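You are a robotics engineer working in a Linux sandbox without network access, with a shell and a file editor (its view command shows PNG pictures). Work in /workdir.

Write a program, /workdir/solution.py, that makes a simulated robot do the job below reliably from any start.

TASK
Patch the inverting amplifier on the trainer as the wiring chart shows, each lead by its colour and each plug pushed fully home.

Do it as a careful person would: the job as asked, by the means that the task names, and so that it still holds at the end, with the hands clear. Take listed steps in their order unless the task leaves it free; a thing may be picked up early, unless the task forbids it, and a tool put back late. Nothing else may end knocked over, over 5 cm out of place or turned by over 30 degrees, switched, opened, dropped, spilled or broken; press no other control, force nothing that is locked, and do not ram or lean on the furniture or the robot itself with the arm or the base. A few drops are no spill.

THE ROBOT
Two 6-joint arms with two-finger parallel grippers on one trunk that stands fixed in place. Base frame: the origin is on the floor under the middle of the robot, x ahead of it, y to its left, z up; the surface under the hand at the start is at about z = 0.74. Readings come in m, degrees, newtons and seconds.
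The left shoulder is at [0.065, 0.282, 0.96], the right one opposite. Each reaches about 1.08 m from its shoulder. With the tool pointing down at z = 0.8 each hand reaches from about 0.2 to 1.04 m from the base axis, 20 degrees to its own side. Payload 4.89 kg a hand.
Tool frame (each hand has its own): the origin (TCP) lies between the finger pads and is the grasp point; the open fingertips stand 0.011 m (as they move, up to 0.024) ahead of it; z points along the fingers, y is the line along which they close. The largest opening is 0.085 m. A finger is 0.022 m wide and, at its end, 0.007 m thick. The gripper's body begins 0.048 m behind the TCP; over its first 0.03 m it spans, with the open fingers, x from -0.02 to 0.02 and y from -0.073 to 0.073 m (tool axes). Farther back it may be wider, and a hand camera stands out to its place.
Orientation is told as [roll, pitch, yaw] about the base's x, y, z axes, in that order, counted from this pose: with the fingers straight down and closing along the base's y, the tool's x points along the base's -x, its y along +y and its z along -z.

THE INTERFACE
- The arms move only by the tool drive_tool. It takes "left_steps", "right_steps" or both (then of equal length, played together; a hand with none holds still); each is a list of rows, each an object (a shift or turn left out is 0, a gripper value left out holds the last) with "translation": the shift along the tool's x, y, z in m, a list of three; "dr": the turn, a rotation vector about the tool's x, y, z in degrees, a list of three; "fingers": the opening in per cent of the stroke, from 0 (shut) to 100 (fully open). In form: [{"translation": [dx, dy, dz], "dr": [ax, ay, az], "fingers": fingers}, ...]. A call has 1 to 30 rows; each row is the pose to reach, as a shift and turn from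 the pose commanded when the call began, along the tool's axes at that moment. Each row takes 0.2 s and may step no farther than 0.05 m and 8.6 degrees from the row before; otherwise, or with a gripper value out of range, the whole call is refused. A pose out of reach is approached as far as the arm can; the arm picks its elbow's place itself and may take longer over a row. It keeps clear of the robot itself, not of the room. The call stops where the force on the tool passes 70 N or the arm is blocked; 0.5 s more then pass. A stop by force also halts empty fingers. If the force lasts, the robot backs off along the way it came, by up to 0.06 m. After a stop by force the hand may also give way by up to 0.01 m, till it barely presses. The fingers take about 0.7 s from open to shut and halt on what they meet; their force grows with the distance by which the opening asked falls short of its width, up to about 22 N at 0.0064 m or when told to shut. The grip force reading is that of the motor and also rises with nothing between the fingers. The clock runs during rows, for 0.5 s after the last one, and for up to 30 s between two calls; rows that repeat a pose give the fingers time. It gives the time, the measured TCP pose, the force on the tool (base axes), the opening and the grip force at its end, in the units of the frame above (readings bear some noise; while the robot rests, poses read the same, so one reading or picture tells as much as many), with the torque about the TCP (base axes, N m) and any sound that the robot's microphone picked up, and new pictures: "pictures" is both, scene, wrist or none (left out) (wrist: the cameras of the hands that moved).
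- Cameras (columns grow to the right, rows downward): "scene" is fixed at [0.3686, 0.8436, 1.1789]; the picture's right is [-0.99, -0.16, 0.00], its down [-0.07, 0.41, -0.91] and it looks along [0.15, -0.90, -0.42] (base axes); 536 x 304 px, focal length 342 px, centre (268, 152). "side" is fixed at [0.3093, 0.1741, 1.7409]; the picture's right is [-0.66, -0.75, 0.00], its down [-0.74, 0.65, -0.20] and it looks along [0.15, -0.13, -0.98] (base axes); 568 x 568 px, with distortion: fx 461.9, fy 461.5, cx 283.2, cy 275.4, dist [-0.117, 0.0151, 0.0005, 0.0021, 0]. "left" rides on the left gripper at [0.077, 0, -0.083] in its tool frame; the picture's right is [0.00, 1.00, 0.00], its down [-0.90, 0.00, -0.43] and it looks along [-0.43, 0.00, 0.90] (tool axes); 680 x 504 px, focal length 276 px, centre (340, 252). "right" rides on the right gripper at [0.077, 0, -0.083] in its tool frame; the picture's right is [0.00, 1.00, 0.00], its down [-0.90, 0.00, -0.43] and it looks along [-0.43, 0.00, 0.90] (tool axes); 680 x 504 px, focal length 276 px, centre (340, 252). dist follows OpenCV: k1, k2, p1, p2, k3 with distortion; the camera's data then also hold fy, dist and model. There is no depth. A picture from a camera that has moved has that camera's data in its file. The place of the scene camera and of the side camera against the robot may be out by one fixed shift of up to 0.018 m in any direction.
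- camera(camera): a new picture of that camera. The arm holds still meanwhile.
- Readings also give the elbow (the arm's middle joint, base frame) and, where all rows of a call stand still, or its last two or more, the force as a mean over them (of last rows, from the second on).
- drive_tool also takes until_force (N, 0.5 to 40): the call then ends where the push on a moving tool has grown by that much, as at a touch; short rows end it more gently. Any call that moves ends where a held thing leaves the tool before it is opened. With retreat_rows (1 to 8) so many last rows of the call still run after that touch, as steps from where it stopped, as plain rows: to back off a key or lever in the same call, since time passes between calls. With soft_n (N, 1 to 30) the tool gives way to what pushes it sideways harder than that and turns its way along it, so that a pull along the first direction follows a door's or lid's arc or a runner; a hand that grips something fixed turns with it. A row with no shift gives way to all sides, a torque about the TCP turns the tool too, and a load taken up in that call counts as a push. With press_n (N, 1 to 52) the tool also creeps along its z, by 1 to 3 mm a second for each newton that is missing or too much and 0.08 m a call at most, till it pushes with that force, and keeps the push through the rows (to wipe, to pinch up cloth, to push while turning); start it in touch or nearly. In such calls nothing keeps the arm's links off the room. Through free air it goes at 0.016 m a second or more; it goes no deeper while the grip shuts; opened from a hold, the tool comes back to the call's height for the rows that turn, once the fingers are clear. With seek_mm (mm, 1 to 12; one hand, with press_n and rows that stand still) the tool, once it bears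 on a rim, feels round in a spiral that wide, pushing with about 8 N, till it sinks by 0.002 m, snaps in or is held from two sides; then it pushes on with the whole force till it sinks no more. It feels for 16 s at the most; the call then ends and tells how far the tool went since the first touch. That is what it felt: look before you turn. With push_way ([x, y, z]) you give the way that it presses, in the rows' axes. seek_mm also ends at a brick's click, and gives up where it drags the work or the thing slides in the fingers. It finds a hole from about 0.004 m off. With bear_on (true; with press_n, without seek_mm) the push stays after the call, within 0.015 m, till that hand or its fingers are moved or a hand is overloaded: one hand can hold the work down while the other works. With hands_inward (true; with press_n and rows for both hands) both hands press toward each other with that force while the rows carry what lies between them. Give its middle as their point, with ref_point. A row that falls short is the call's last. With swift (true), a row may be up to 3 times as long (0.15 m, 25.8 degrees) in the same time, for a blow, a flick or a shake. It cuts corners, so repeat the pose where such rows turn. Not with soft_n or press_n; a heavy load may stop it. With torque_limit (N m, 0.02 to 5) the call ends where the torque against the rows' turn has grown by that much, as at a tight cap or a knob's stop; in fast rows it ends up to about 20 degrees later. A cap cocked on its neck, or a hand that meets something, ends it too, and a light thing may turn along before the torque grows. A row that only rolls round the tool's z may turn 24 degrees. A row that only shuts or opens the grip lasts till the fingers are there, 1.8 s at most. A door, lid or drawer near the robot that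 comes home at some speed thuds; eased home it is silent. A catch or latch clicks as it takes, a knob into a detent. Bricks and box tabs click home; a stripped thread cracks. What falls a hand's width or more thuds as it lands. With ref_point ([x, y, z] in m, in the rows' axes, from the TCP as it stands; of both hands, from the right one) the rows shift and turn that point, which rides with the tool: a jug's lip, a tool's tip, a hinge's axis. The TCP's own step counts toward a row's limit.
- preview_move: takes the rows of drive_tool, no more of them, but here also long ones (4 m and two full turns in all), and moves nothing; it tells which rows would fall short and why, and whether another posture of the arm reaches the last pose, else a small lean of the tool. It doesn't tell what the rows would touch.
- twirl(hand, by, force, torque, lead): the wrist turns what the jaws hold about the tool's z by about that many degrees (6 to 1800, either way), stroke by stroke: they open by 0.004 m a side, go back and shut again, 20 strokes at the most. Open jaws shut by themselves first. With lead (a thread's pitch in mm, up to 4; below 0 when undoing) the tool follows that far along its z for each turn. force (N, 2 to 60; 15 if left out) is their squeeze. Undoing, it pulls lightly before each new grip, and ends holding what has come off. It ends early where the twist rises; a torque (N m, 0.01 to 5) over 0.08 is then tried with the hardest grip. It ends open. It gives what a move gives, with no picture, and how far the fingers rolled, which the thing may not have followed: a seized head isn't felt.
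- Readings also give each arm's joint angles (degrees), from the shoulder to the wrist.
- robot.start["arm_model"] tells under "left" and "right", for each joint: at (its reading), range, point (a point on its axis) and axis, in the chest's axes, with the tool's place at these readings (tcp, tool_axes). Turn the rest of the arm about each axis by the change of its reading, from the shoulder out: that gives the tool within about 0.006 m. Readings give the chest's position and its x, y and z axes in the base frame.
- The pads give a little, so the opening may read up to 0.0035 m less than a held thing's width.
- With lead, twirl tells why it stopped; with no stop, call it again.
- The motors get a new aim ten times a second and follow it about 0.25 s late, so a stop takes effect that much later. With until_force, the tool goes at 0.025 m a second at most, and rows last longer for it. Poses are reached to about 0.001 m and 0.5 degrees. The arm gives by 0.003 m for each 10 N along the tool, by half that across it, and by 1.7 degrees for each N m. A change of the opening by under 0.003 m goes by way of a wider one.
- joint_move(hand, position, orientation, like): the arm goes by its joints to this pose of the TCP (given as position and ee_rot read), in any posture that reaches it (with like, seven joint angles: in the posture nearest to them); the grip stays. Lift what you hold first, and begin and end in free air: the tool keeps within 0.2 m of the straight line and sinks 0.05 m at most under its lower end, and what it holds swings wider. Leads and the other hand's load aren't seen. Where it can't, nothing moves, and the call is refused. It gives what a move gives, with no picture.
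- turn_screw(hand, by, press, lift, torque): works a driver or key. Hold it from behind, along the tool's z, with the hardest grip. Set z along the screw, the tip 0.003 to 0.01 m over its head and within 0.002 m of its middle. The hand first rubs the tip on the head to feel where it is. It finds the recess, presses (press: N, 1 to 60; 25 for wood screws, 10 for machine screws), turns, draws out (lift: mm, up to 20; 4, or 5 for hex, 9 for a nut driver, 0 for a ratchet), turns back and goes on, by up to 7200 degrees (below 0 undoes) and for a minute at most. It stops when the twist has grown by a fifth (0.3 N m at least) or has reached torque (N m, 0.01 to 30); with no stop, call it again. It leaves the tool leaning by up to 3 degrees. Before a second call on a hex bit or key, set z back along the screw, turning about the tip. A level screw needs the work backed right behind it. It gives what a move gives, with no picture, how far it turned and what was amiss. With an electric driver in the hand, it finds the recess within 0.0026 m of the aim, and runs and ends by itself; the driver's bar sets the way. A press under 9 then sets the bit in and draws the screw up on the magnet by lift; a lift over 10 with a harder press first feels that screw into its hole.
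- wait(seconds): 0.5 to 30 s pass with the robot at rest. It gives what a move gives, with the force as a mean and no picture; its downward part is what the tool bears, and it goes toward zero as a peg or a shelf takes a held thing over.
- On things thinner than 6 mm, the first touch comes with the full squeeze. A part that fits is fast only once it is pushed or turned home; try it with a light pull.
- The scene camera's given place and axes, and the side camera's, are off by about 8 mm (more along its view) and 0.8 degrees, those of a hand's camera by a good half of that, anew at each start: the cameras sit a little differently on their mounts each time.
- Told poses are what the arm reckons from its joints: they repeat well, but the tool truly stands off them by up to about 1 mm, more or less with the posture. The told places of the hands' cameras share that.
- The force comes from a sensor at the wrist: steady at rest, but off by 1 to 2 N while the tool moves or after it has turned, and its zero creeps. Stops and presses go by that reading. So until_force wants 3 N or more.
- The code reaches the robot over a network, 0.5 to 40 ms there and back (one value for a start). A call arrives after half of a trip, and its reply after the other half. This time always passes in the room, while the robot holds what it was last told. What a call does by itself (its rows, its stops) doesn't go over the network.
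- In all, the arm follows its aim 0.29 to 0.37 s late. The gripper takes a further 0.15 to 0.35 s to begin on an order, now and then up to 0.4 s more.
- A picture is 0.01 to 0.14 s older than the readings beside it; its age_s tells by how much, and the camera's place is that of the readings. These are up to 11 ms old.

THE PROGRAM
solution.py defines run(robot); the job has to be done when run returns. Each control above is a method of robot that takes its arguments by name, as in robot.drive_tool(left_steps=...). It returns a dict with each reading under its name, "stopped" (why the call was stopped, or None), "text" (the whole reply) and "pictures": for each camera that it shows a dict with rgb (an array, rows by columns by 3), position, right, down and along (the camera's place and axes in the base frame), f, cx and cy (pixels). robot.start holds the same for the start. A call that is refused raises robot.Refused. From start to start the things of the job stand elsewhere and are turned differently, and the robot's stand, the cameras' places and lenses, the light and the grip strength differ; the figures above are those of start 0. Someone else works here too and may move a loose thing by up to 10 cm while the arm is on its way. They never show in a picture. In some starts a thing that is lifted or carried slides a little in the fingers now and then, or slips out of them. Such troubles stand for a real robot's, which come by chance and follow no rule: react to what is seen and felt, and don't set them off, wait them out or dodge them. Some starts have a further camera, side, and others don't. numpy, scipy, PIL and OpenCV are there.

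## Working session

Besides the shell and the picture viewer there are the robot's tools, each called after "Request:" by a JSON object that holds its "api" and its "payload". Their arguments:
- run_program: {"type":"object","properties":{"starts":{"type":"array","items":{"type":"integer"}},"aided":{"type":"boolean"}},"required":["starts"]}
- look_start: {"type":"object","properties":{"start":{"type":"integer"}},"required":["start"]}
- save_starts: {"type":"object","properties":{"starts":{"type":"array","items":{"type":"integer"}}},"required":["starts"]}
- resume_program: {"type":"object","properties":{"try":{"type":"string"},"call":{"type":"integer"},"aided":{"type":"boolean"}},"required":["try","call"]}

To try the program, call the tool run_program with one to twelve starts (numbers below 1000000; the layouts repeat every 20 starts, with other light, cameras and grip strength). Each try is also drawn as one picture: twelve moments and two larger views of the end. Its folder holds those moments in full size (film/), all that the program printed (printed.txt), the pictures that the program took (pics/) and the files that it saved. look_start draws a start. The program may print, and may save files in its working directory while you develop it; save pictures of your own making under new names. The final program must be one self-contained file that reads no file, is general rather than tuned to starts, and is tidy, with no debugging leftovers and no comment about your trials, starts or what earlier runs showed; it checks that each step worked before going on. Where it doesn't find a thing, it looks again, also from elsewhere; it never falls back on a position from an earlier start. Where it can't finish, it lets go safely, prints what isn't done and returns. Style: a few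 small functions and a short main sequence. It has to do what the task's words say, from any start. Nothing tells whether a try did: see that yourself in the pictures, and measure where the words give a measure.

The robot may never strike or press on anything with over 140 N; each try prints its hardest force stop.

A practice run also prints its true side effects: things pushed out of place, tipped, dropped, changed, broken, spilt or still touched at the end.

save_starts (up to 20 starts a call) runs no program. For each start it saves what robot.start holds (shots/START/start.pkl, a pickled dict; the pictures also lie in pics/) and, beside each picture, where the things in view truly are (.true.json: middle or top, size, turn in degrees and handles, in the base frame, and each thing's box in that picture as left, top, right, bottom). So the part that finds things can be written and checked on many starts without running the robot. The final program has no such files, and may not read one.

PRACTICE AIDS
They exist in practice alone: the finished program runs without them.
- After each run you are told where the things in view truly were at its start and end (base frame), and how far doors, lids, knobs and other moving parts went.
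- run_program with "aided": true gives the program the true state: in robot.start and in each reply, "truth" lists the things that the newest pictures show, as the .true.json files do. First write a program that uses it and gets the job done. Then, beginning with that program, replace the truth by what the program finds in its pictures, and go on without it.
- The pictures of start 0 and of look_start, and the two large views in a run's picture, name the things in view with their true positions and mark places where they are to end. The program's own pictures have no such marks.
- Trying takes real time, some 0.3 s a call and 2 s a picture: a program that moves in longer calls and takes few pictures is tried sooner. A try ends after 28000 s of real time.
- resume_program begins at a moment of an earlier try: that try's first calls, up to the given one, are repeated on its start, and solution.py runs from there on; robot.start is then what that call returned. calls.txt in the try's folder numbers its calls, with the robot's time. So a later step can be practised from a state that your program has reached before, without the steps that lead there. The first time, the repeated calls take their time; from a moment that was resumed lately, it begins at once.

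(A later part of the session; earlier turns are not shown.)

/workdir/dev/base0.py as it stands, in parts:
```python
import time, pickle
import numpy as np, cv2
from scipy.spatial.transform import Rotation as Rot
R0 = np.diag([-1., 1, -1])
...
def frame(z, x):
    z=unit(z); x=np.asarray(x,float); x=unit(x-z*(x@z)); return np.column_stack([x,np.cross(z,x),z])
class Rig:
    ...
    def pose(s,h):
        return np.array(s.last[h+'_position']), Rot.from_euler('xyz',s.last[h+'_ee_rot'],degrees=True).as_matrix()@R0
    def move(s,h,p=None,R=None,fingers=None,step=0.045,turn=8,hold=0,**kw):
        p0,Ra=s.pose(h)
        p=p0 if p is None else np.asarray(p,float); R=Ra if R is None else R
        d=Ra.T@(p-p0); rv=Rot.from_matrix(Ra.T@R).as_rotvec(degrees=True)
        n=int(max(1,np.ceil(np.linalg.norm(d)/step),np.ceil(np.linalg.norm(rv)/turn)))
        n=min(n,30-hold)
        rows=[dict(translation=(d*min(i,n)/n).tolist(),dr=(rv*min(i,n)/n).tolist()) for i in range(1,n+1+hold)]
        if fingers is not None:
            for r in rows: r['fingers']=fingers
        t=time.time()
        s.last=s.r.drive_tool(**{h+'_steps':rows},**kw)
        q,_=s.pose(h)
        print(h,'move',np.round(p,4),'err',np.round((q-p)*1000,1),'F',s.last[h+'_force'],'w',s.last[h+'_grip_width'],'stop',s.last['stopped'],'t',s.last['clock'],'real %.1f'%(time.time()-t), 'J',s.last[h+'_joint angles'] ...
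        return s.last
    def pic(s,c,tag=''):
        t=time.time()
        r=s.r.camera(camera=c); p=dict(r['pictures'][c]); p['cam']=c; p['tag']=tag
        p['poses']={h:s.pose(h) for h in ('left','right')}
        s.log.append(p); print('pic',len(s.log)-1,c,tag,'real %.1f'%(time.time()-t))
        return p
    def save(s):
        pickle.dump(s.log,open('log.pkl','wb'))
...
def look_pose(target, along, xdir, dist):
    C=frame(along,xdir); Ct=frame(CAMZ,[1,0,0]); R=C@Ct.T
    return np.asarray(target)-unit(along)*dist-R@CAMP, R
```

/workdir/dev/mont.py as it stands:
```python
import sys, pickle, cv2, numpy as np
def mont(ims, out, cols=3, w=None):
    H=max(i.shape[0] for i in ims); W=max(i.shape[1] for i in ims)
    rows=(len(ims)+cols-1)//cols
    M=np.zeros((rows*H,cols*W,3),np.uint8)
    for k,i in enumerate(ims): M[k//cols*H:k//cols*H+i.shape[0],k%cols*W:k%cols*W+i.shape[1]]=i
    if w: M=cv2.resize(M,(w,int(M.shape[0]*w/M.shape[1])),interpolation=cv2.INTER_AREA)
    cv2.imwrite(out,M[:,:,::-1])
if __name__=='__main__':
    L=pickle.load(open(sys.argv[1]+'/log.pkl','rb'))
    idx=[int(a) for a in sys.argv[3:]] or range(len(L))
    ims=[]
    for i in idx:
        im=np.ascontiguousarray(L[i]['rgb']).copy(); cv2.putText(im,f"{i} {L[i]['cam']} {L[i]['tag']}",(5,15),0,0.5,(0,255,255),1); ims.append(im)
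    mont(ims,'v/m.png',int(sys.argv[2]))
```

```bash
cd /workdir; cat > dev/m2.py <<'EOF'
import pickle, numpy as np, cv2, sys
from scipy.optimize import least_squares
from scipy.spatial.transform import Rotation as Rot
np.set_printoptions(precision=3,suppress=True,linewidth=170)
L=pickle.load(open('runs/002_start0/log.pkl','rb'))
px={'+12V':(437,264),'-12V':(440,222),'0V':(443,172),'SINE':(448,88),'SQUARE':(388,95),'A':(317,103),'B':(254,110),'C':(191,116),'D':(130,123),'E':(205,184),'F':(149,189),'IN-2':(296,174),'IN-1':(351,198),'IN+':(355,249),'V+':(312,275),'V-':(268,279),'OUT':(217,242)}
def hit(p,uv,z):
    d=p['along']+p['right']*(uv[0]+.5-p['cx'])/p['f']+p['down']*(uv[1]+.5-p['cy'])/p['f']; return p['position']+d*(z-p['position'][2])/d[2]
W=np.array([hit(L[0],uv,0.788) for uv in px.values()])
C=np.array([hit(L[0],uv,0.788) for uv in [(60,78),(508,29),(473,301),(169,324)]])
c=C.mean(0); ey=(C[1]-C[0]+C[2]-C[3]); print(np.linalg.norm(ey)/2, np.linalg.norm(C[3]-C[0]));ey/=np.linalg.norm(ey); ex=np.cross(ey,[0,0,1])
M=np.c_[(W-c)@ex,(W-c)@ey]; names=list(px)
def proj(p,P):
    P=P-p['position']; z=P@p['along']
    return np.stack([p['cx']-.5+p['f']*(P@p['right'])/z,p['cy']-.5+p['f']*(P@p['down'])/z],-1)
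def rect(p,c,n,res):
    u,v=np.meshgrid((np.arange(2*n+1)-n)*res,(np.arange(2*n+1)-n)*res)
    P=np.array(c)+np.stack([u,v,0*u],-1); uv=proj(p,P).astype('f4')
    return cv2.remap(p['rgb'],uv[...,0],uv[...,1],cv2.INTER_LINEAR)
def coarse(p):
    c=np.array([0.5,0.05,0.788]); im=rect(p,c,300,0.001).min(2).astype('f4')
    yy,xx=np.mgrid[-10:11,-10:11]; T=(np.hypot(xx,yy)>7).astype('f4')
    S=np.pad(cv2.matchTemplate(im,T,cv2.TM_CCOEFF_NORMED),10); pk=np.argwhere((S==cv2.dilate(S,np.ones((9,9))))&(S>0.6))[:,::-1]
    B=(pk-300)*0.001+c[:2]; best=(0,)
    for a in np.radians(np.arange(-40,40,1.)):
        R=np.array([[np.cos(a),-np.sin(a)],[np.sin(a),np.cos(a)]]); Q=M@R.T
        for b in B:
            for q in Q[[11,12,13,5]]:
                d=np.linalg.norm((Q-q+b)[:,None]-B,axis=2).min(1); s=np.exp(-(d/0.004)**2).sum()
                if s>best[0]: best=(s,a,b-q)
    return best
def fine(p,P):
    for it in range(2):
        uv=proj(p,P)
        if not(25<uv[0]<655 and 25<uv[1]<470): return None
        im=rect(p,P,60,0.00025).min(2).astype('f4')
        if it==0:
            yy,xx=np.mgrid[-36:37,-36:37]; T=np.clip(np.hypot(xx,yy)-27,-1,1).astype('f4')
            S=cv2.matchTemplate(im,T,cv2.TM_CCOEFF_NORMED); _,m,_,l=cv2.minMaxLoc(S)
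            if m<0.7: return None
            P=P+np.r_[(np.array(l)-24)*0.00025,0]
        else:
            a=np.linspace(0,2*np.pi,48,endpoint=False); r=np.arange(20,36,0.25)
            pol=cv2.remap(im,(60+np.outer(np.cos(a),r)).astype('f4'),(60+np.outer(np.sin(a),r)).astype('f4'),cv2.INTER_LINEAR)
            lo=pol[:,:8].mean(1,keepdims=True); hi=pol[:,-8:].mean(1,keepdims=True)
            e=r[0]+0.25*(1-np.clip((pol-lo)/np.maximum(hi-lo,1),0,1)).sum(1)
            ok=(hi-lo)[:,0]>0.8*np.median(hi-lo)
            A=np.c_[np.cos(a),np.sin(a),np.ones(48)]
            for k in range(3):
                x=np.linalg.lstsq(A[ok],e[ok],rcond=None)[0]; ok&=abs(A@x-e)<1.5
            if ok.sum()<32: return None
            rad.append(x[2]*.25)
            return proj(p,P+np.r_[x[:2]*0.00025,0])
rad=[]
runs=['003_start0','003_start20','003_start2','003_start6']; data=[]
for r in runs:
    L=pickle.load(open(f'runs/{r}/log.pkl','rb')); obs=[]
    for i,p in enumerate(L):
        s,a,t=coarse(p)
        if s<4: print('weak',r,i,s); continue
        if i==0: x0=np.r_[t,0.788,a]
        Wd=Rot.from_euler('z',a).apply(np.c_[M,0*M[:,0]])+np.r_[t,0.788]
        o=[(k,fine(p,P)) for k,P in enumerate(Wd)]; o=[(k,u) for k,u in o if u is not None]
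        obs.append((p,np.array([k for k,u in o]),np.array([u for k,u in o])))
    data.append((x0,obs))
    p=L[0]; P,R=p['poses']['left']; print(r,x0,R.T@(p['position']-P)*1000,R.T@p['along'],[len(o[1]) for o in obs])
print('radius',np.median(rad))
def fix(p,e):
    C=np.column_stack([p['right'],p['down'],p['along']]); q=dict(p)
    q['position']=p['position']+C@e[:3]; C=C@Rot.from_rotvec(e[3:6]).as_matrix(); q['right'],q['down'],q['along']=C.T; q['f']=p['f']*(1+e[6]); return q
def res(x,split=False):
    Mm=M+x[:34].reshape(17,2); out=[]
    for j,(x0,obs) in enumerate(data):
        y=x[34+j*20:54+j*20]; b=x0+y[:4]
        Wd=Rot.from_euler('z',b[3]).apply(np.c_[Mm,0*M[:,0]])+b[:3]
        for p,k,u in obs:
            e=y[4:12] if p['cam']=='left' else y[12:20]
            uv=proj(fix(p,e),Wd[k]); n=(uv-[340,252])/276; uv=uv+276*n*(n**2).sum(1,keepdims=True)*e[7]
            out.append((uv-u).ravel())
    if split: return out
    return np.r_[np.concatenate(out),x[:34]*10]
s=least_squares(res,np.zeros(34+20*len(data)),loss='soft_l1',f_scale=0.5,x_scale=0.001)
print([round(float(np.sqrt((r**2).mean())),2) for r in res(s.x,True)])
for j in range(len(data)):
    y=s.x[34+j*20:54+j*20]; print(data[j][0]+y[:4]); print('  ',y[4:12]*1000);print('  ',y[12:]*1000)
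Mm=M+s.x[:34].reshape(17,2)
d=Mm[8]-Mm[3]; d2=Mm[0]-Mm[2]; a=np.arctan2(d2[1],d2[0]); print(np.degrees(a),np.degrees(np.arctan2(d[0],-d[1])))
Mm=Rot.from_euler('z',-a).apply(np.c_[Mm,0*M[:,0]])[:,:2]
for n,m in zip(names,Mm): print(n,np.round(m*1000,2))
pickle.dump(data,open('v/ba.pkl','wb'))
EOF
time python dev/m2.py
```

```text
0.3342281028702874 0.23611531693058954
003_start0 [0.497 0.045 0.788 0.087] [ 77.301  -0.41  -83.199] [-0.428  0.     0.904] [16, 16, 14, 16, 16, 16, 14, 17, 17, 16, 16, 16, 16, 14, 16, 15, 17, 12, 17, 17, 16, 17]
003_start20 [0.493 0.049 0.788 0.087] [ 76.4   1.1 -83.1] [-0.431  0.     0.902] [16, 16, 15, 16, 16, 16, 15, 17, 17, 16, 17, 16, 15, 13, 16, 15, 17, 12, 17, 17, 16, 17]
003_start2 [ 0.503  0.035  0.788 -0.105] [ 76.7  -0.6 -83.3] [-0.43  -0.002  0.903] [16, 16, 14, 15, 16, 16, 15, 17, 17, 16, 17, 16, 16, 12, 16, 15, 16, 13, 17, 17, 17, 17]
weak 003_start6 3 2.8937735137013476
weak 003_start6 6 2.7687038086739784
weak 003_start6 14 2.8792454926587787
003_start6 [0.608 0.132 0.788 0.017] [ 77.   -0.4 -83. ] [-0.431 -0.001  0.902] [14, 10, 8, 8, 10, 13, 14, 15, 12, 14, 10, 8, 13, 12, 16, 11, 14, 16, 14]
radius 7.1566289257697875
[0.28, 0.2, 0.09, 0.21, 0.23, 0.37, 0.17, 0.36, 0.2, 0.34, 0.33, 0.29, 0.38, 0.53, 0.26, 0.16, 0.27, 0.27, 0.69, 0.08, 0.15, 0.4, 0.3, 0.22, 0.18, 0.21, 0.13, 0.23, 0.3, 0.75, 0.11, 0.26, 0.41, 0.23, 0.33, 0.42, 0.19, 0.23, 0.28, 0.24, 0.75, 0.21, 0.23, 0.93, 0.33, 0.33, 0.18, 0.18, 0.14, 0.42, 0.38, 0.86, 0.17, 0.22, 0.35, 0.19, 0.16, 0.16, 0.37, 0.31, 0.18, 0.34, 0.64, 0.14, 0.29, 0.56, 0.32, 0.33, 0.31, 0.17, 0.35, 0.34, 0.34, 0.3, 0.52, 0.19, 0.26, 0.35, 0.24, 0.33, 0.2, 0.25, 0.17, 0.19, 0.21]
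[0.493 0.043 0.79  0.085]
   [-2.244 -1.232 -0.863  4.768  1.252  6.442  2.511  0.105]
   [ 1.117 -1.412 -1.775 -6.909 -0.949 -3.008 -0.433 -1.337]
[0.494 0.044 0.79  0.086]
   [-7.057  4.792  0.991 10.016  8.206  0.375 -2.08  -0.362]
   [ 1.253  3.076 -1.538  8.895  3.514 12.48  -1.012 -0.655]
[ 0.498  0.036  0.792 -0.1  ]
   [ 0.97  -3.778 -6.27  -1.137  0.646 -4.288  1.974 -0.708]
   [ 2.782 -6.357 -1.657 -1.976 -0.88  -3.283  2.797  1.021]
[0.61  0.128 0.79  0.015]
   [-3.862  5.289  7.159 -2.239  5.52  -5.547  3.501 -3.168]
   [  1.311   0.484   5.787  11.113  -2.858 -11.282  -2.543   1.688]
0.29108199525933254 0.29588754712268533
+12V [ 68.86 125.26]
-12V [ 23.83 125.28]
0V [-21.17 125.26]
SINE [-83.14 125.27]
SQUARE [-83.14  80.27]
A [-83.13  25.3 ]
B [-83.12 -24.67]
C [-83.12 -74.66]
D [ -83.12 -124.63]
E [-31.15 -79.66]
F [ -31.13 -129.63]
IN-2 [-31.15   0.32]
IN-1 [-6.16 45.29]
IN+ [43.82 45.28]
V+ [68.82  0.31]
V- [ 68.84 -44.69]
OUT [ 23.84 -84.65]
real	0m31.213s
user	0m32.307s
sys	0m0.893s
```

```bash
cd /workdir; cat >> dev/m2.py <<'EOF'
for j in range(len(data)):
    y=s.x[34+j*20:54+j*20]; b=data[j][0]+y[:4]; yaw=b[3]+a
    print('panel',np.round(b[:3]+Rot.from_euler('z',yaw).apply([-0.00115,0.0003,0]),5).tolist(),yaw)
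EOF
python dev/m2.py | tail -4
python - <<'EOF'
s=open('dev/base0.py').read()
s=s.replace("import time, pickle","import time, pickle\nLOG=open('log.txt','w')\ndef log(*a): print(*a,file=LOG,flush=True)")
s=s.replace("print(h,'move'","log(h,'move'").replace("print('pic'","log('pic'")
s=s.replace(",'real %.1f'%(time.time()-t), 'J'",",'J'")
s=s.replace("        return s.last\n","        extra={k:v for k,v in s.last.items() if not k.startswith(('left','right','chest')) and k not in ('stopped','text','clock','pictures')}\n        if extra: log('   ',extra)\n        return s.last\n")
open('dev/base0.py','w').write(s)
EOF
```

```text
panel [0.49164, 0.04298, 0.79049] 0.08985076337826041
panel [0.49264, 0.04371, 0.78964] 0.09136063107592417
panel [0.49659, 0.03633, 0.7918] -0.09470650176786069
panel [0.60859, 0.12839, 0.79033] 0.020378691743214893
```

```bash
cd /workdir; cat > dev/e3.py <<'EOF'
SOCK={'+12V':(70,125),'-12V':(25,125),'0V':(-20,125),'SINE':(-82,125),'SQUARE':(-82,80),'A':(-82,25),'B':(-82,-25),'C':(-82,-75),'D':(-82,-125),'E':(-30,-80),'F':(-30,-130),'IN-2':(-30,0),'IN-1':(-5,45),'IN+':(45,45),'V+':(70,0),'V-':(70,-45),'OUT':(25,-85)}
UP=np.array([0,0,1.])
def sock(n): return np.array([0.4918,0.0431,0.790])+Rot.from_euler('z',0.0903).apply(np.r_[SOCK[n],0]/1000)
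def do(g,h,c,a,name,alpha,side,heading,watch=True):
    o='right' if h=='left' else 'left'
    al=np.radians(alpha); z=a*np.cos(al)-UP*np.sin(al); upv=a*np.sin(al)+UP*np.cos(al)
    R=frame(z,upv*side)
    tip=np.array(c)+a*0.026
    corner=tip-a*(0.016+0.022*np.sin(al)+0.003); corner[2]=0.741
    p=corner+upv*0.011-z*0.024
    g.move(h,p+UP*0.12,R,fingers=30); g.move(h,p+UP*0.02,R); g.pic(h,'before')
    g.move(h,p,R,step=0.01,hold=1); g.move(h,p,R,fingers=0,hold=3); g.pic(h,'gripped')
    q,Q=g.pose(h); tt=Q.T@(tip-q); at=Q.T@a; tt[1]=0; at[1]=0
    g.move(h,p+UP*0.14,R,step=0.03)
    hd=np.array([np.cos(np.radians(heading)),np.sin(np.radians(heading)),0])
    R2=frame(-UP,hd)@frame(at,[0,0,1]).T
    s=sock(name); P=s-R2@tt
    g.move(h,P+UP*0.08,R2,step=0.03); g.move(h,P+UP*0.01,R2,step=0.02); g.move(h,P+UP*0.004,R2); g.pic(h,'over')
    if watch: g.pic(o,'over')
    for d in (0.002,0.006,0.010,0.014,0.017,0.019,0.021):
        g.move(h,P-UP*d,R2,hold=2)
    g.pic(h,'in')
    if watch: g.pic(o,'in')
    g.move(h,P-UP*0.016,R2,hold=2)
    g.move(h,None,None,fingers=25,hold=2); g.move(h,P-UP*0.016-R2[:,2]*0.04,R2,step=0.02); g.pic(h,'out')
    g.move(h,P+UP*0.12-R2[:,2]*0.06,R2)
    g.pic(o,'after')
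def pin(yaw,sg): return -sg*np.array([np.cos(np.radians(yaw)),np.sin(np.radians(yaw)),0])
def run(robot):
    g=Rig(robot)
    p,R=look_pose([0.5,0.12,0.82],[0.3,1,-0.6],[0,0,1],0.3); g.move('right',p,R)
    do(g,'left',[0.463,0.282,0.745],pin(107,1),'-12V',45,-1,180)
    do(g,'left',[0.503,0.286,0.745],pin(92,1),'IN+',45,-1,180)
    do(g,'left',[0.385,0.298,0.745],pin(113,1),'SINE',35,1,0)
    do(g,'left',[0.424,0.308,0.745],pin(98,1),'A',35,1,0)
    g.pic('side'); g.pic('scene')
    g.save()
EOF
cat dev/base0.py dev/e3.py > solution.py
```

```text
(no output)
```

```bash
cd /workdir; sed -i "s/45,-1,180)/45,-1,-90)/; s/    g.move(h,P+UP\*0.08,R2,step=0.03);/    if side<0: g.move(h,(p+P)\/2+UP*0.14,R0)\n    g.move(h,P+UP*0.08,R2,step=0.03);/; s/    g.move(h,p+UP\*0.12,R,fingers=30)/    g.move(h,p+UP*0.22,R0); g.move(h,p+UP*0.12,R,fingers=30)/" dev/e3.py; cat dev/base0.py dev/e3.py > solution.py
```

```text
(no output)
```

Request:
{"api": "run_program", "payload": {"starts": [0]}}

```text
start 0: the program ran to its end; ended at 137 s after 117 calls; force stops 0; side effects: none; picture: runs/004_start0/film.png
truly, at the start (base frame, m): red patch lead middle [0.659, -0.286, 0.742]; red patch plug middle [0.651, -0.183, 0.745], turned 87.0 degrees; red patch plug middle [0.691, -0.188, 0.745], turned 85.0 degrees; blue patch lead middle [0.471, 0.384, 0.742]; blue patch plug middle [0.463, 0.282, 0.745], turned 107.0 degrees; blue patch plug middle [0.503, 0.286, 0.745], turned 92.0 degrees; black patch lead middle [0.564, 0.396, 0.742]; black patch plug middle [0.544, 0.295, 0.745], turned 79.0 degrees; black patch plug middle [0.584, 0.295, 0.745], turned 98.0 degrees; yellow patch lead middle [0.38, 0.401, 0.742]; yellow patch plug middle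 [0.385, 0.298, 0.745], turned 113.0 degrees; yellow patch plug middle [0.424, 0.308, 0.745], turned 98.0 degrees; green patch lead middle [0.536, -0.281, 0.742]; green patch plug middle [0.495, -0.187, 0.745], turned 93.0 degrees; green patch plug middle [0.534, -0.178, 0.745], turned 110.0 degrees; orange patch lead middle [0.63, 0.384, 0.742]
truly, at the end (base frame, m): red patch lead middle [0.659, -0.286, 0.742]; red patch plug middle [0.651, -0.183, 0.745], turned 87.0 degrees; red patch plug middle [0.691, -0.188, 0.745], turned 85.0 degrees; blue patch lead middle [0.446, 0.174, 0.807]; blue patch plug middle [0.506, 0.17, 0.8], turned 89.0 degrees; blue patch plug middle [0.507, 0.263, 0.753], turned 89.0 degrees; black patch lead middle [0.564, 0.396, 0.742]; black patch plug middle [0.544, 0.295, 0.745], turned 79.0 degrees; black patch plug middle [0.584, 0.295, 0.745], turned 98.0 degrees; yellow patch lead middle [0.446, 0.15, 0.83]; yellow patch plug middle [0.384, 0.257, 0.754], turned 92.0 degrees; yellow patch plug middle [0.408, 0.061, 0.8], turned 180.0 degrees; green patch lead middle [0.536, -0.281, 0.742]; green patch plug middle [0.495, -0.187, 0.745], turned 93.0 degrees; orange patch lead middle [0.63, 0.384, 0.742]; orange patch plug middle [0.616, 0.282, 0.745], turned 102.0 degrees
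```

```bash
cd /workdir; cut -c1-150 runs/004_start0/log.txt | sed 's/ J .*//; s/stop None//' | sed -n '2,30p;92,120p'; python dev/mont.py runs/004_start0 3 0 1 2 3 5 7 8 15 16
```

```text
left move [0.4578 0.299  0.9857] err [-0.2 -0.1  0.1] F [-0.2, -0.5, 0.0] w 0.0851  t 5.8
    {'the right forearm leant on something, up to 9 N': ''}
left move [0.4578 0.299  0.8857] err [-0.2 -0.3  0.6] F [0.8, 1.3, -3.5] w 0.0256  t 8.6
    {'the right forearm leant on something, up to 7 N': ''}
left move [0.4578 0.299  0.7857] err [ 0.5 -0.1 -0.3] F [0.8, 1.1, -3.3] w 0.0256  t 9.8
pic 0 left before real 0.6
left move [0.4578 0.299  0.7657] err [-0.4  0.1 -0. ] F [1.0, 1.3, -3.0] w 0.0256  t 11.1
left move [0.4578 0.299  0.7657] err [ 0.6  0.2 -0. ] F [1.1, 1.2, -3.1] w 0.0112  t 12.5
pic 1 left gripped real 0.5
left move [0.4578 0.299  0.9057] err [-0.4  0.3  0.1] F [0.9, 1.6, -3.9] w 0.0112  t 14.2
    {'the right forearm leant on something, up to 7 N': ''}
left move [0.4816 0.2448 0.9398] err [ 0.4  0.4 -0.2] F [-0.4, -0.3, -0.2] w 0.0109  t 17.0
    {'the right forearm leant on something, up to 6 N': ''}
left move [0.5054 0.1905 0.9138] err [-0.1 -0.1  0.6] F [-0.9, -1.0, 9.7] w 0.0112  t 20.3
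    {'the right forearm leant on something, up to 6 N': ''}
left move [0.5054 0.1905 0.8438] err [ 0.5 -0.3  0. ] F [-1.1, -1.0, 9.6] w 0.0112  t 21.8
left move [0.5054 0.1905 0.8378] err [-0.6 -0.4 -0.7] F [-0.3, -1.3, 9.9] w 0.0112  t 22.6
pic 2 left over real 0.9
pic 3 right over real 1.0
left move [0.5054 0.1905 0.8318] err [0.5 0.4 1.4] F [-0.8, -1.6, 12.5] w 0.0112  t 23.9
left move [0.5054 0.1905 0.8278] err [ 0.2 -0.7  0. ] F [-0.2, -3.6, 12.7] w 0.0112  t 25.1
left move [0.5054 0.1905 0.8238] err [ 0.6 -0.4  0.8] F [-0.2, -6.2, 15.4] w 0.0109  t 26.3
    {'the right forearm leant on something, up to 5 N': ''}
left move [0.5054 0.1905 0.8198] err [-0.   0.2  1.8] F [0.4, -6.1, 17.6] w 0.0109  t 27.5
    {'the right forearm leant on something, up to 5 N': ''}
left move [0.5054 0.1905 0.8168] err [0.4 0.4 1.7] F [0.2, -7.1, 24.4] w 0.0109  t 28.8
    {'the right forearm leant on something, up to 5 N': '', 'heard': 'snap'}
left move [0.5054 0.1905 0.8148] err [0.4 0.3 3.7] F [-0.4, -4.8, 36.0] w 0.0109  t 30.0
left move [0.5054 0.1905 0.8128] err [0.4 1.  2. ] F [-0.8, -3.6, 41.7] w 0.0112  t 31.2
left move [0.3021 0.1602 0.839 ] err [ 0.6  0.6 -0.4] F [-0.3, 0.4, -0.6] w 0.0  t 90.3
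pic 18 left over real 0.6
pic 19 right over real 0.5
left move [0.3021 0.1602 0.833 ] err [ 0.  -0.5 -0.3] F [-0.3, 0.4, -0.4] w 0.0  t 91.6
    {'the right forearm leant on something, up to 4 N': ''}
left move [0.3021 0.1602 0.829 ] err [ 0.3 -0.7  1. ] F [-0.6, 0.8, -0.6] w 0.0  t 92.8
left move [0.3021 0.1602 0.825 ] err [-0.1  0.4 -0.2] F [-0.5, 0.5, -0.1] w 0.0  t 94.1
left move [0.3021 0.1602 0.821 ] err [-0.1  0.5 -0.1] F [-0.3, 0.7, -0.4] w 0.0  t 95.3
    {'the right forearm leant on something, up to 4 N': ''}
left move [0.3021 0.1602 0.818 ] err [-0.1 -0.5 -0.3] F [-0.3, 0.4, -0.5] w 0.0  t 96.5
    {'the right forearm leant on something, up to 4 N': ''}
left move [0.3021 0.1602 0.816 ] err [-0.3 -0.3 -0.2] F [-0.5, 0.2, -0.6] w 0.0  t 97.7
left move [0.3021 0.1602 0.814 ] err [ 0.4  0.5 -0.2] F [-0.6, 0.2, -0.9] w 0.0  t 99.0
pic 20 left in real 0.5
pic 21 right in real 0.5
left move [0.3021 0.1602 0.819 ] err [-0.5 -0.5  0.1] F [0.1, 0.3, -1.2] w 0.0  t 100.2
    {'the right forearm leant on something, up to 6 N': ''}
left move [0.3016 0.1597 0.8191] err [0. 0. 0.] F [-0.2, 0.3, -1.2] w 0.0208  t 102.1
left move [0.2791 0.1602 0.8518] err [0.2 0.2 0.6] F [0.5, 0.2, -1.3] w 0.0208  t 103.2
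    {'the right forearm leant on something, up to 13 N': ''}
pic 22 left out real 0.5
left move [0.2676 0.1602 1.0041] err [ 0.6 -0.6  0.1] F [-0.5, 0.6, -1.1] w 0.0208  t 104.8
    {'the right forearm leant on something, up to 16 N': ''}
pic 23 right after real 0.5
left move [0.4214 0.3268 0.9838] err [ 0.8 -0.9 -0.6] F [0.0, -0.5, 0.6] w 0.0208  t 106.9
left move [0.4214 0.3268 0.8838] err [0.3 0.7 0.3] F [-0.6, -1.8, 11.8] w 0.0259  t 110.3
left move [0.4214 0.3268 0.7838] err [ 0.1 -0.6  0.3] F [-0.8, -1.4, 10.6] w 0.0259  t 111.5
pic 24 left before real 0.5
left move [0.4214 0.3268 0.7638] err [ 0.   0.6 -0.5] F [-0.9, -1.4, 11.0] w 0.0259  t 113.0
```

View /workdir/v/m.png

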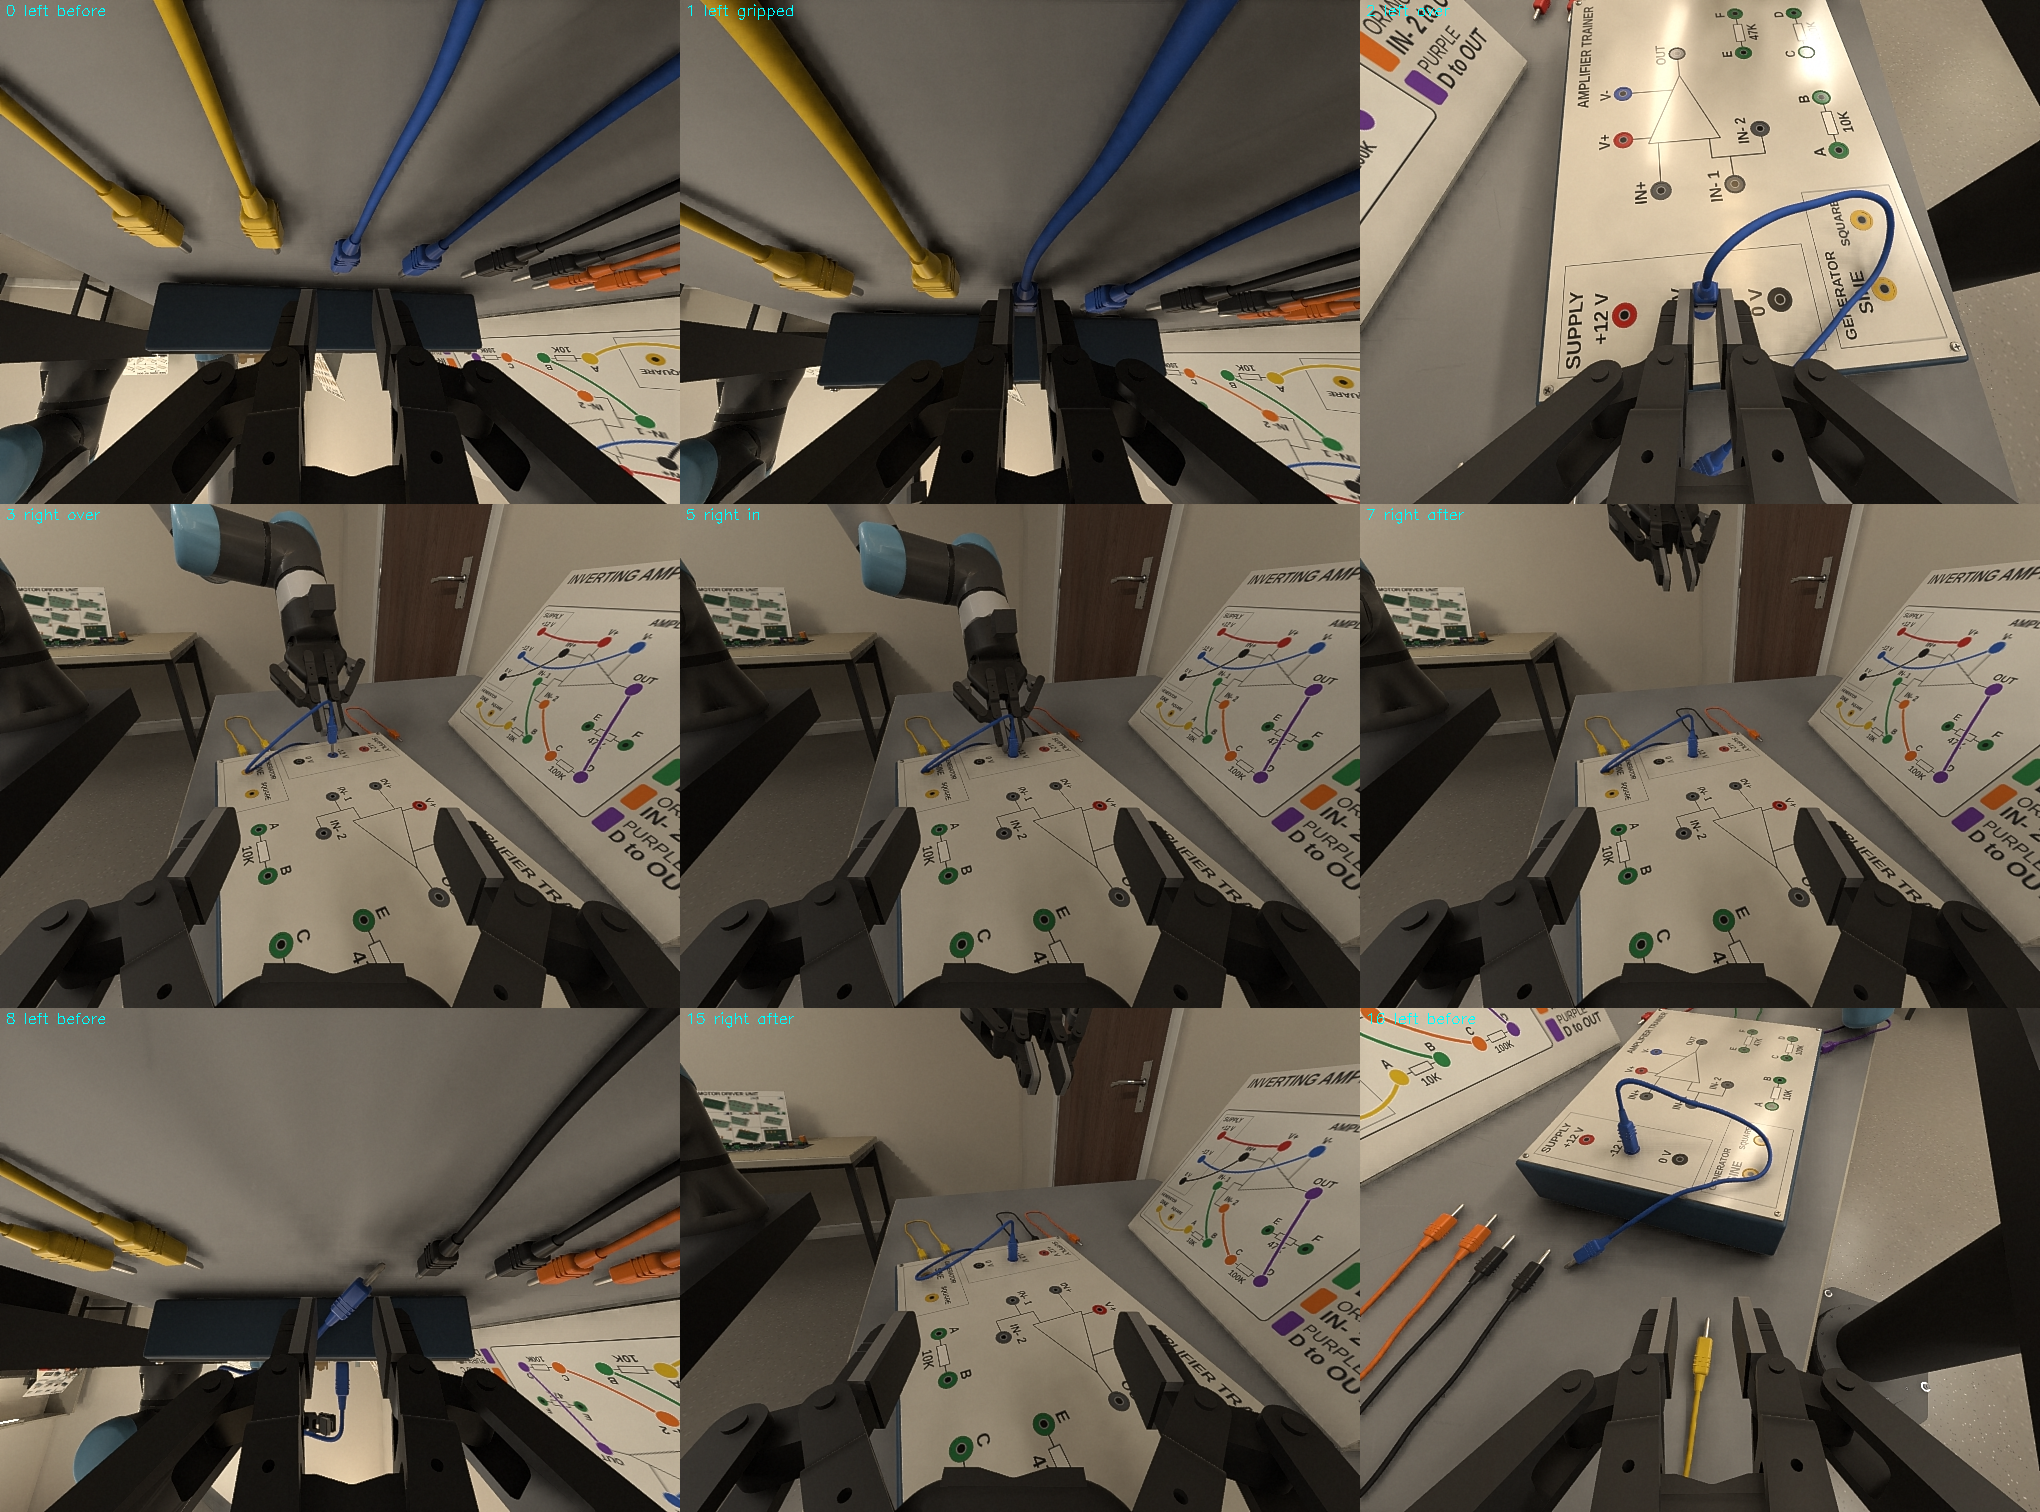

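```bash
cd /workdir; grep -v forearm runs/004_start0/log.txt | cut -c1-150 | sed 's/ J .*//; s/stop None//' | tail -22|head -16; grep heard runs/004_start0/log.txt; head -1 runs/004_start0/log.txt;  python dev/mont.py runs/004_start0 3 25 26 27 28 30 31
```

```text
left move [0.3888 0.0606 0.8443] err [ 0.2 -0.3 -0.2] F [0.2, -0.1, -0.7] w 0.0112  t 121.3
left move [0.3888 0.0606 0.8383] err [0.  1.1 0.7] F [-0.7, 0.5, -0.5] w 0.0112  t 122.1
pic 26 left over real 0.7
pic 27 right over real 0.5
left move [0.3888 0.0606 0.8323] err [ 0.  -0.4  2.7] F [1.5, 2.6, 6.7] w 0.0112  t 123.4
left move [0.3888 0.0606 0.8283] err [ 0.8 -0.  -1.4] F [2.9, 1.9, 3.0] w 0.0112  t 124.7
left move [0.3888 0.0606 0.8243] err [ 0.4 -0.2  1.3] F [4.2, 3.1, 6.2] w 0.0112  t 125.9
left move [0.3888 0.0606 0.8203] err [ 0.1 -0.5  1.3] F [6.5, 3.3, 8.8] w 0.0112  t 127.1
    {'heard': 'snap'}
left move [0.3888 0.0606 0.8173] err [ 0.2 -0.2  3.2] F [4.4, 0.9, 17.0] w 0.0112  t 128.3
left move [0.3888 0.0606 0.8153] err [-0.2 -0.3  4.4] F [5.4, 3.7, 26.6] w 0.0109  t 129.6
left move [0.3888 0.0606 0.8133] err [-0.9 -0.   2.9] F [3.0, 3.8, 35.0] w 0.0109  t 130.8
pic 28 left in real 0.6
pic 29 right in real 0.5
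left move [0.3888 0.0606 0.8183] err [-0.8 -0.  -2.1] F [1.0, 2.2, 28.9] w 0.0109  t 132.1
left move [0.388  0.0606 0.8162] err [0.  0.  0.1] F [0.0, 0.3, -0.8] w 0.0211  t 134.1
    {'the right forearm leant on something, up to 5 N': '', 'heard': 'snap'}
    {'heard': 'snap'}
right move [ 0.4473 -0.0557  0.8862] err [-0.8  0.  -1. ] F [5.2, 3.3, 5.4] w 0.0851 stop None t 4.2 J [-0.2, 56.2, 0.0, 133.3, 262.8, 17.2, 164.2]
```

View /workdir/v/m.png

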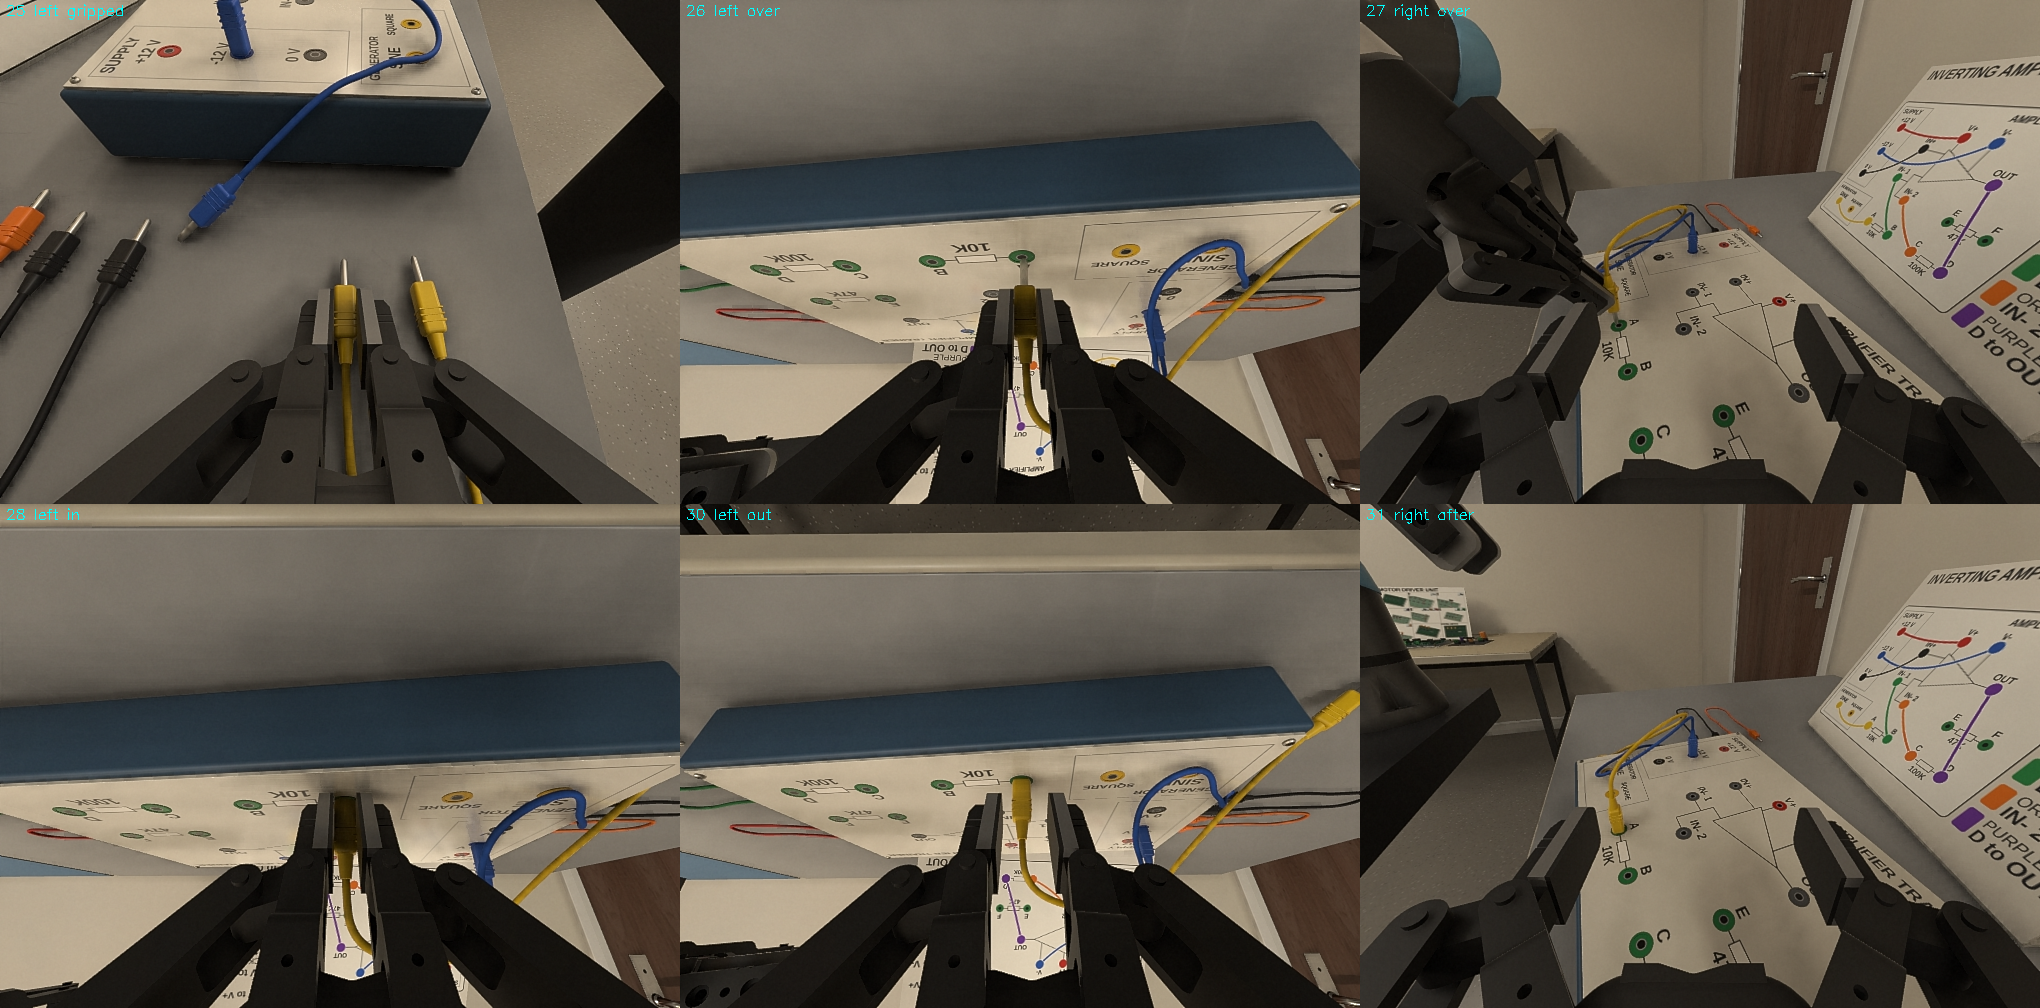

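```bash
cd /workdir; python - <<'EOF'
s=open('dev/e3.py').read()
s=s[:s.index('def run')]
s+='''
def pick(g,h,c,a,alpha=35):
    al=np.radians(alpha); z=a*np.cos(al)-UP*np.sin(al); upv=a*np.sin(al)+UP*np.cos(al)
    R=frame(z,upv)
    tip=np.array(c)+a*0.026
    corner=tip-a*(0.016+0.022*np.sin(al)+0.004); corner[2]=0.741
    p=corner+upv*0.011-z*0.024
    g.move(h,p+UP*0.12,R,fingers=30); g.move(h,p+UP*0.02,R)
    g.move(h,p,R,step=0.01,hold=1); g.move(h,p,R,fingers=0,hold=3)
    return p,R
def ins_frame(hd,alpha=35):
    al=np.radians(alpha); d=np.array([np.cos(np.radians(hd)),np.sin(np.radians(hd)),0])
    return frame(d*np.sin(al)-UP*np.cos(al),-d)
def run(robot):
    g=Rig(robot)
    p,R=pick(g,'left',[0.463,0.282,0.745],pin(107,1))
    g.move('left',p+UP*0.15,R,step=0.03)
    g.move('left',p+UP*0.3,R,step=0.03)
    g.move('left',[0.5,0.28,1.15],ins_frame(-70),step=0.02)
    g.move('left',[0.5,0.28,1.28],ins_frame(-70),step=0.02)
    g.move('right',[0.47,0.0,1.0],ins_frame(30),fingers=60)
    g.move('right',[0.45,0.20,0.98],ins_frame(60))
    for i in range(6):
        g.pic('right'); g.last=robot.wait(seconds=0.5 if i<4 else 4)
    g.pic('right'); g.pic('scene'); g.pic('left'); g.pic('side')
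    g.move('left',[0.5,0.28,1.30],R,step=0.02)
    for i in range(6):
        g.pic('right'); g.last=robot.wait(seconds=0.5 if i<4 else 4)
    g.pic('scene'); g.pic('left')
    g.save()
'''
open('dev/e4.py','w').write(s)
EOF
cat dev/base0.py dev/e4.py > solution.py
```

```text
(no output)
```

Request:
{"api": "run_program", "payload": {"starts": [0]}}

```text
start 0: the program ran to its end; ended at 54 s after 41 calls; force stops 0; side effects: tr blue lead a is still touched; picture: runs/005_start0/film.png
truly, at the start (base frame, m): red patch lead middle [0.659, -0.286, 0.742]; red patch plug middle [0.651, -0.183, 0.745], turned 87.0 degrees; red patch plug middle [0.691, -0.188, 0.745], turned 85.0 degrees; blue patch lead middle [0.471, 0.384, 0.742]; blue patch plug middle [0.463, 0.282, 0.745], turned 107.0 degrees; blue patch plug middle [0.503, 0.286, 0.745], turned 92.0 degrees; black patch lead middle [0.564, 0.396, 0.742]; black patch plug middle [0.544, 0.295, 0.745], turned 79.0 degrees; black patch plug middle [0.584, 0.295, 0.745], turned 98.0 degrees; yellow patch lead middle [0.38, 0.401, 0.742]; yellow patch plug middle [0.385, 0.298, 0.745], turned 113.0 degrees; yellow patch plug middle [0.424, 0.308, 0.745], turned 98.0 degrees; green patch lead middle [0.536, -0.281, 0.742]; green patch plug middle [0.495, -0.187, 0.745], turned 93.0 degrees; green patch plug middle [0.534, -0.178, 0.745], turned 110.0 degrees; orange patch lead middle [0.63, 0.384, 0.742]
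truly, at the end (base frame, m): red patch lead middle [0.659, -0.286, 0.742]; red patch plug middle [0.651, -0.183, 0.745], turned 87.0 degrees; red patch plug middle [0.691, -0.188, 0.745], turned 85.0 degrees; blue patch lead middle [0.481, 0.285, 1.144]; blue patch plug middle [0.506, 0.261, 1.281], turned 90.0 degrees; blue patch plug middle [0.489, 0.291, 0.966], turned 135.0 degrees; black patch lead middle [0.564, 0.396, 0.742]; black patch plug middle [0.544, 0.295, 0.745], turned 79.0 degrees; black patch plug middle [0.584, 0.295, 0.745], turned 98.0 degrees; yellow patch lead middle [0.38, 0.401, 0.742]; yellow patch plug middle [0.385, 0.298, 0.745], turned 113.0 degrees; yellow patch plug middle [0.424, 0.308, 0.745], turned 98.0 degrees; green patch lead middle [0.536, -0.281, 0.742]; green patch plug middle [0.495, -0.187, 0.745], turned 93.0 degrees; green patch plug middle [0.534, -0.178, 0.745], turned 110.0 degrees; orange patch lead middle [0.63, 0.384, 0.742]
```

```bash
cd /workdir; grep -v ^pic runs/005_start0/log.txt | cut -c1-170 | tail -6;  python - <<'EOF'
import pickle,sys,numpy as np,cv2
sys.path.insert(0,'dev'); from mont import mont
L=pickle.load(open('runs/005_start0/log.pkl','rb'))
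a=np.mean([L[i]['rgb'] for i in range(7)],0).astype('u1'); b=np.mean([L[i]['rgb'] for i in range(10,16)],0).astype('u1')
mont([a,L[7]['rgb'],L[8]['rgb'],b,L[16]['rgb'],L[17]['rgb']],'v/m.png',3)
EOF
```

```text
left move [0.4572 0.3011 1.0638] err [-0.2  0.4 -0.1] F [-0.4, -1.0, 10.6] w 0.0112 stop None t 11.0 J [-34.5, -20.0, 0.0, 127.3, 83.7, 38.8, 60.9]
left move [0.5  0.28 1.15] err [-0.5 -0.1  1.1] F [1.0, 1.3, -4.1] w 0.0112 stop None t 16.2 J [-18.5, -17.0, 0.0, 109.8, 94.3, 55.1, -87.9]
left move [0.5  0.28 1.28] err [-0.4  0.4 -0.4] F [1.2, 0.8, -4.1] w 0.0112 stop None t 18.2 J [-18.6, -14.9, 0.0, 89.3, 75.6, 55.2, -88.3]
right move [0.47 0.   1.  ] err [-0.5 -0.3  0.1] F [-1.3, -1.7, -2.1] w 0.0512 stop None t 20.5 J [33.4, 5.9, 0.0, 122.2, 163.2, 92.2, 3.0]
right move [0.45 0.2  0.98] err [-0.4  0.   0.4] F [-0.2, -4.3, -3.0] w 0.0512 stop None t 22.2 J [44.3, 24.2, 0.0, 100.8, 159.0, 81.1, -13.1]
left move [0.5  0.28 1.3 ] err [-0.1  0.2  0.2] F [-1.2, -0.8, 11.2] w 0.0109 stop None t 40.8 J [-27.7, -15.6, 0.0, 91.4, 60.8, 36.6, 71.6]
```

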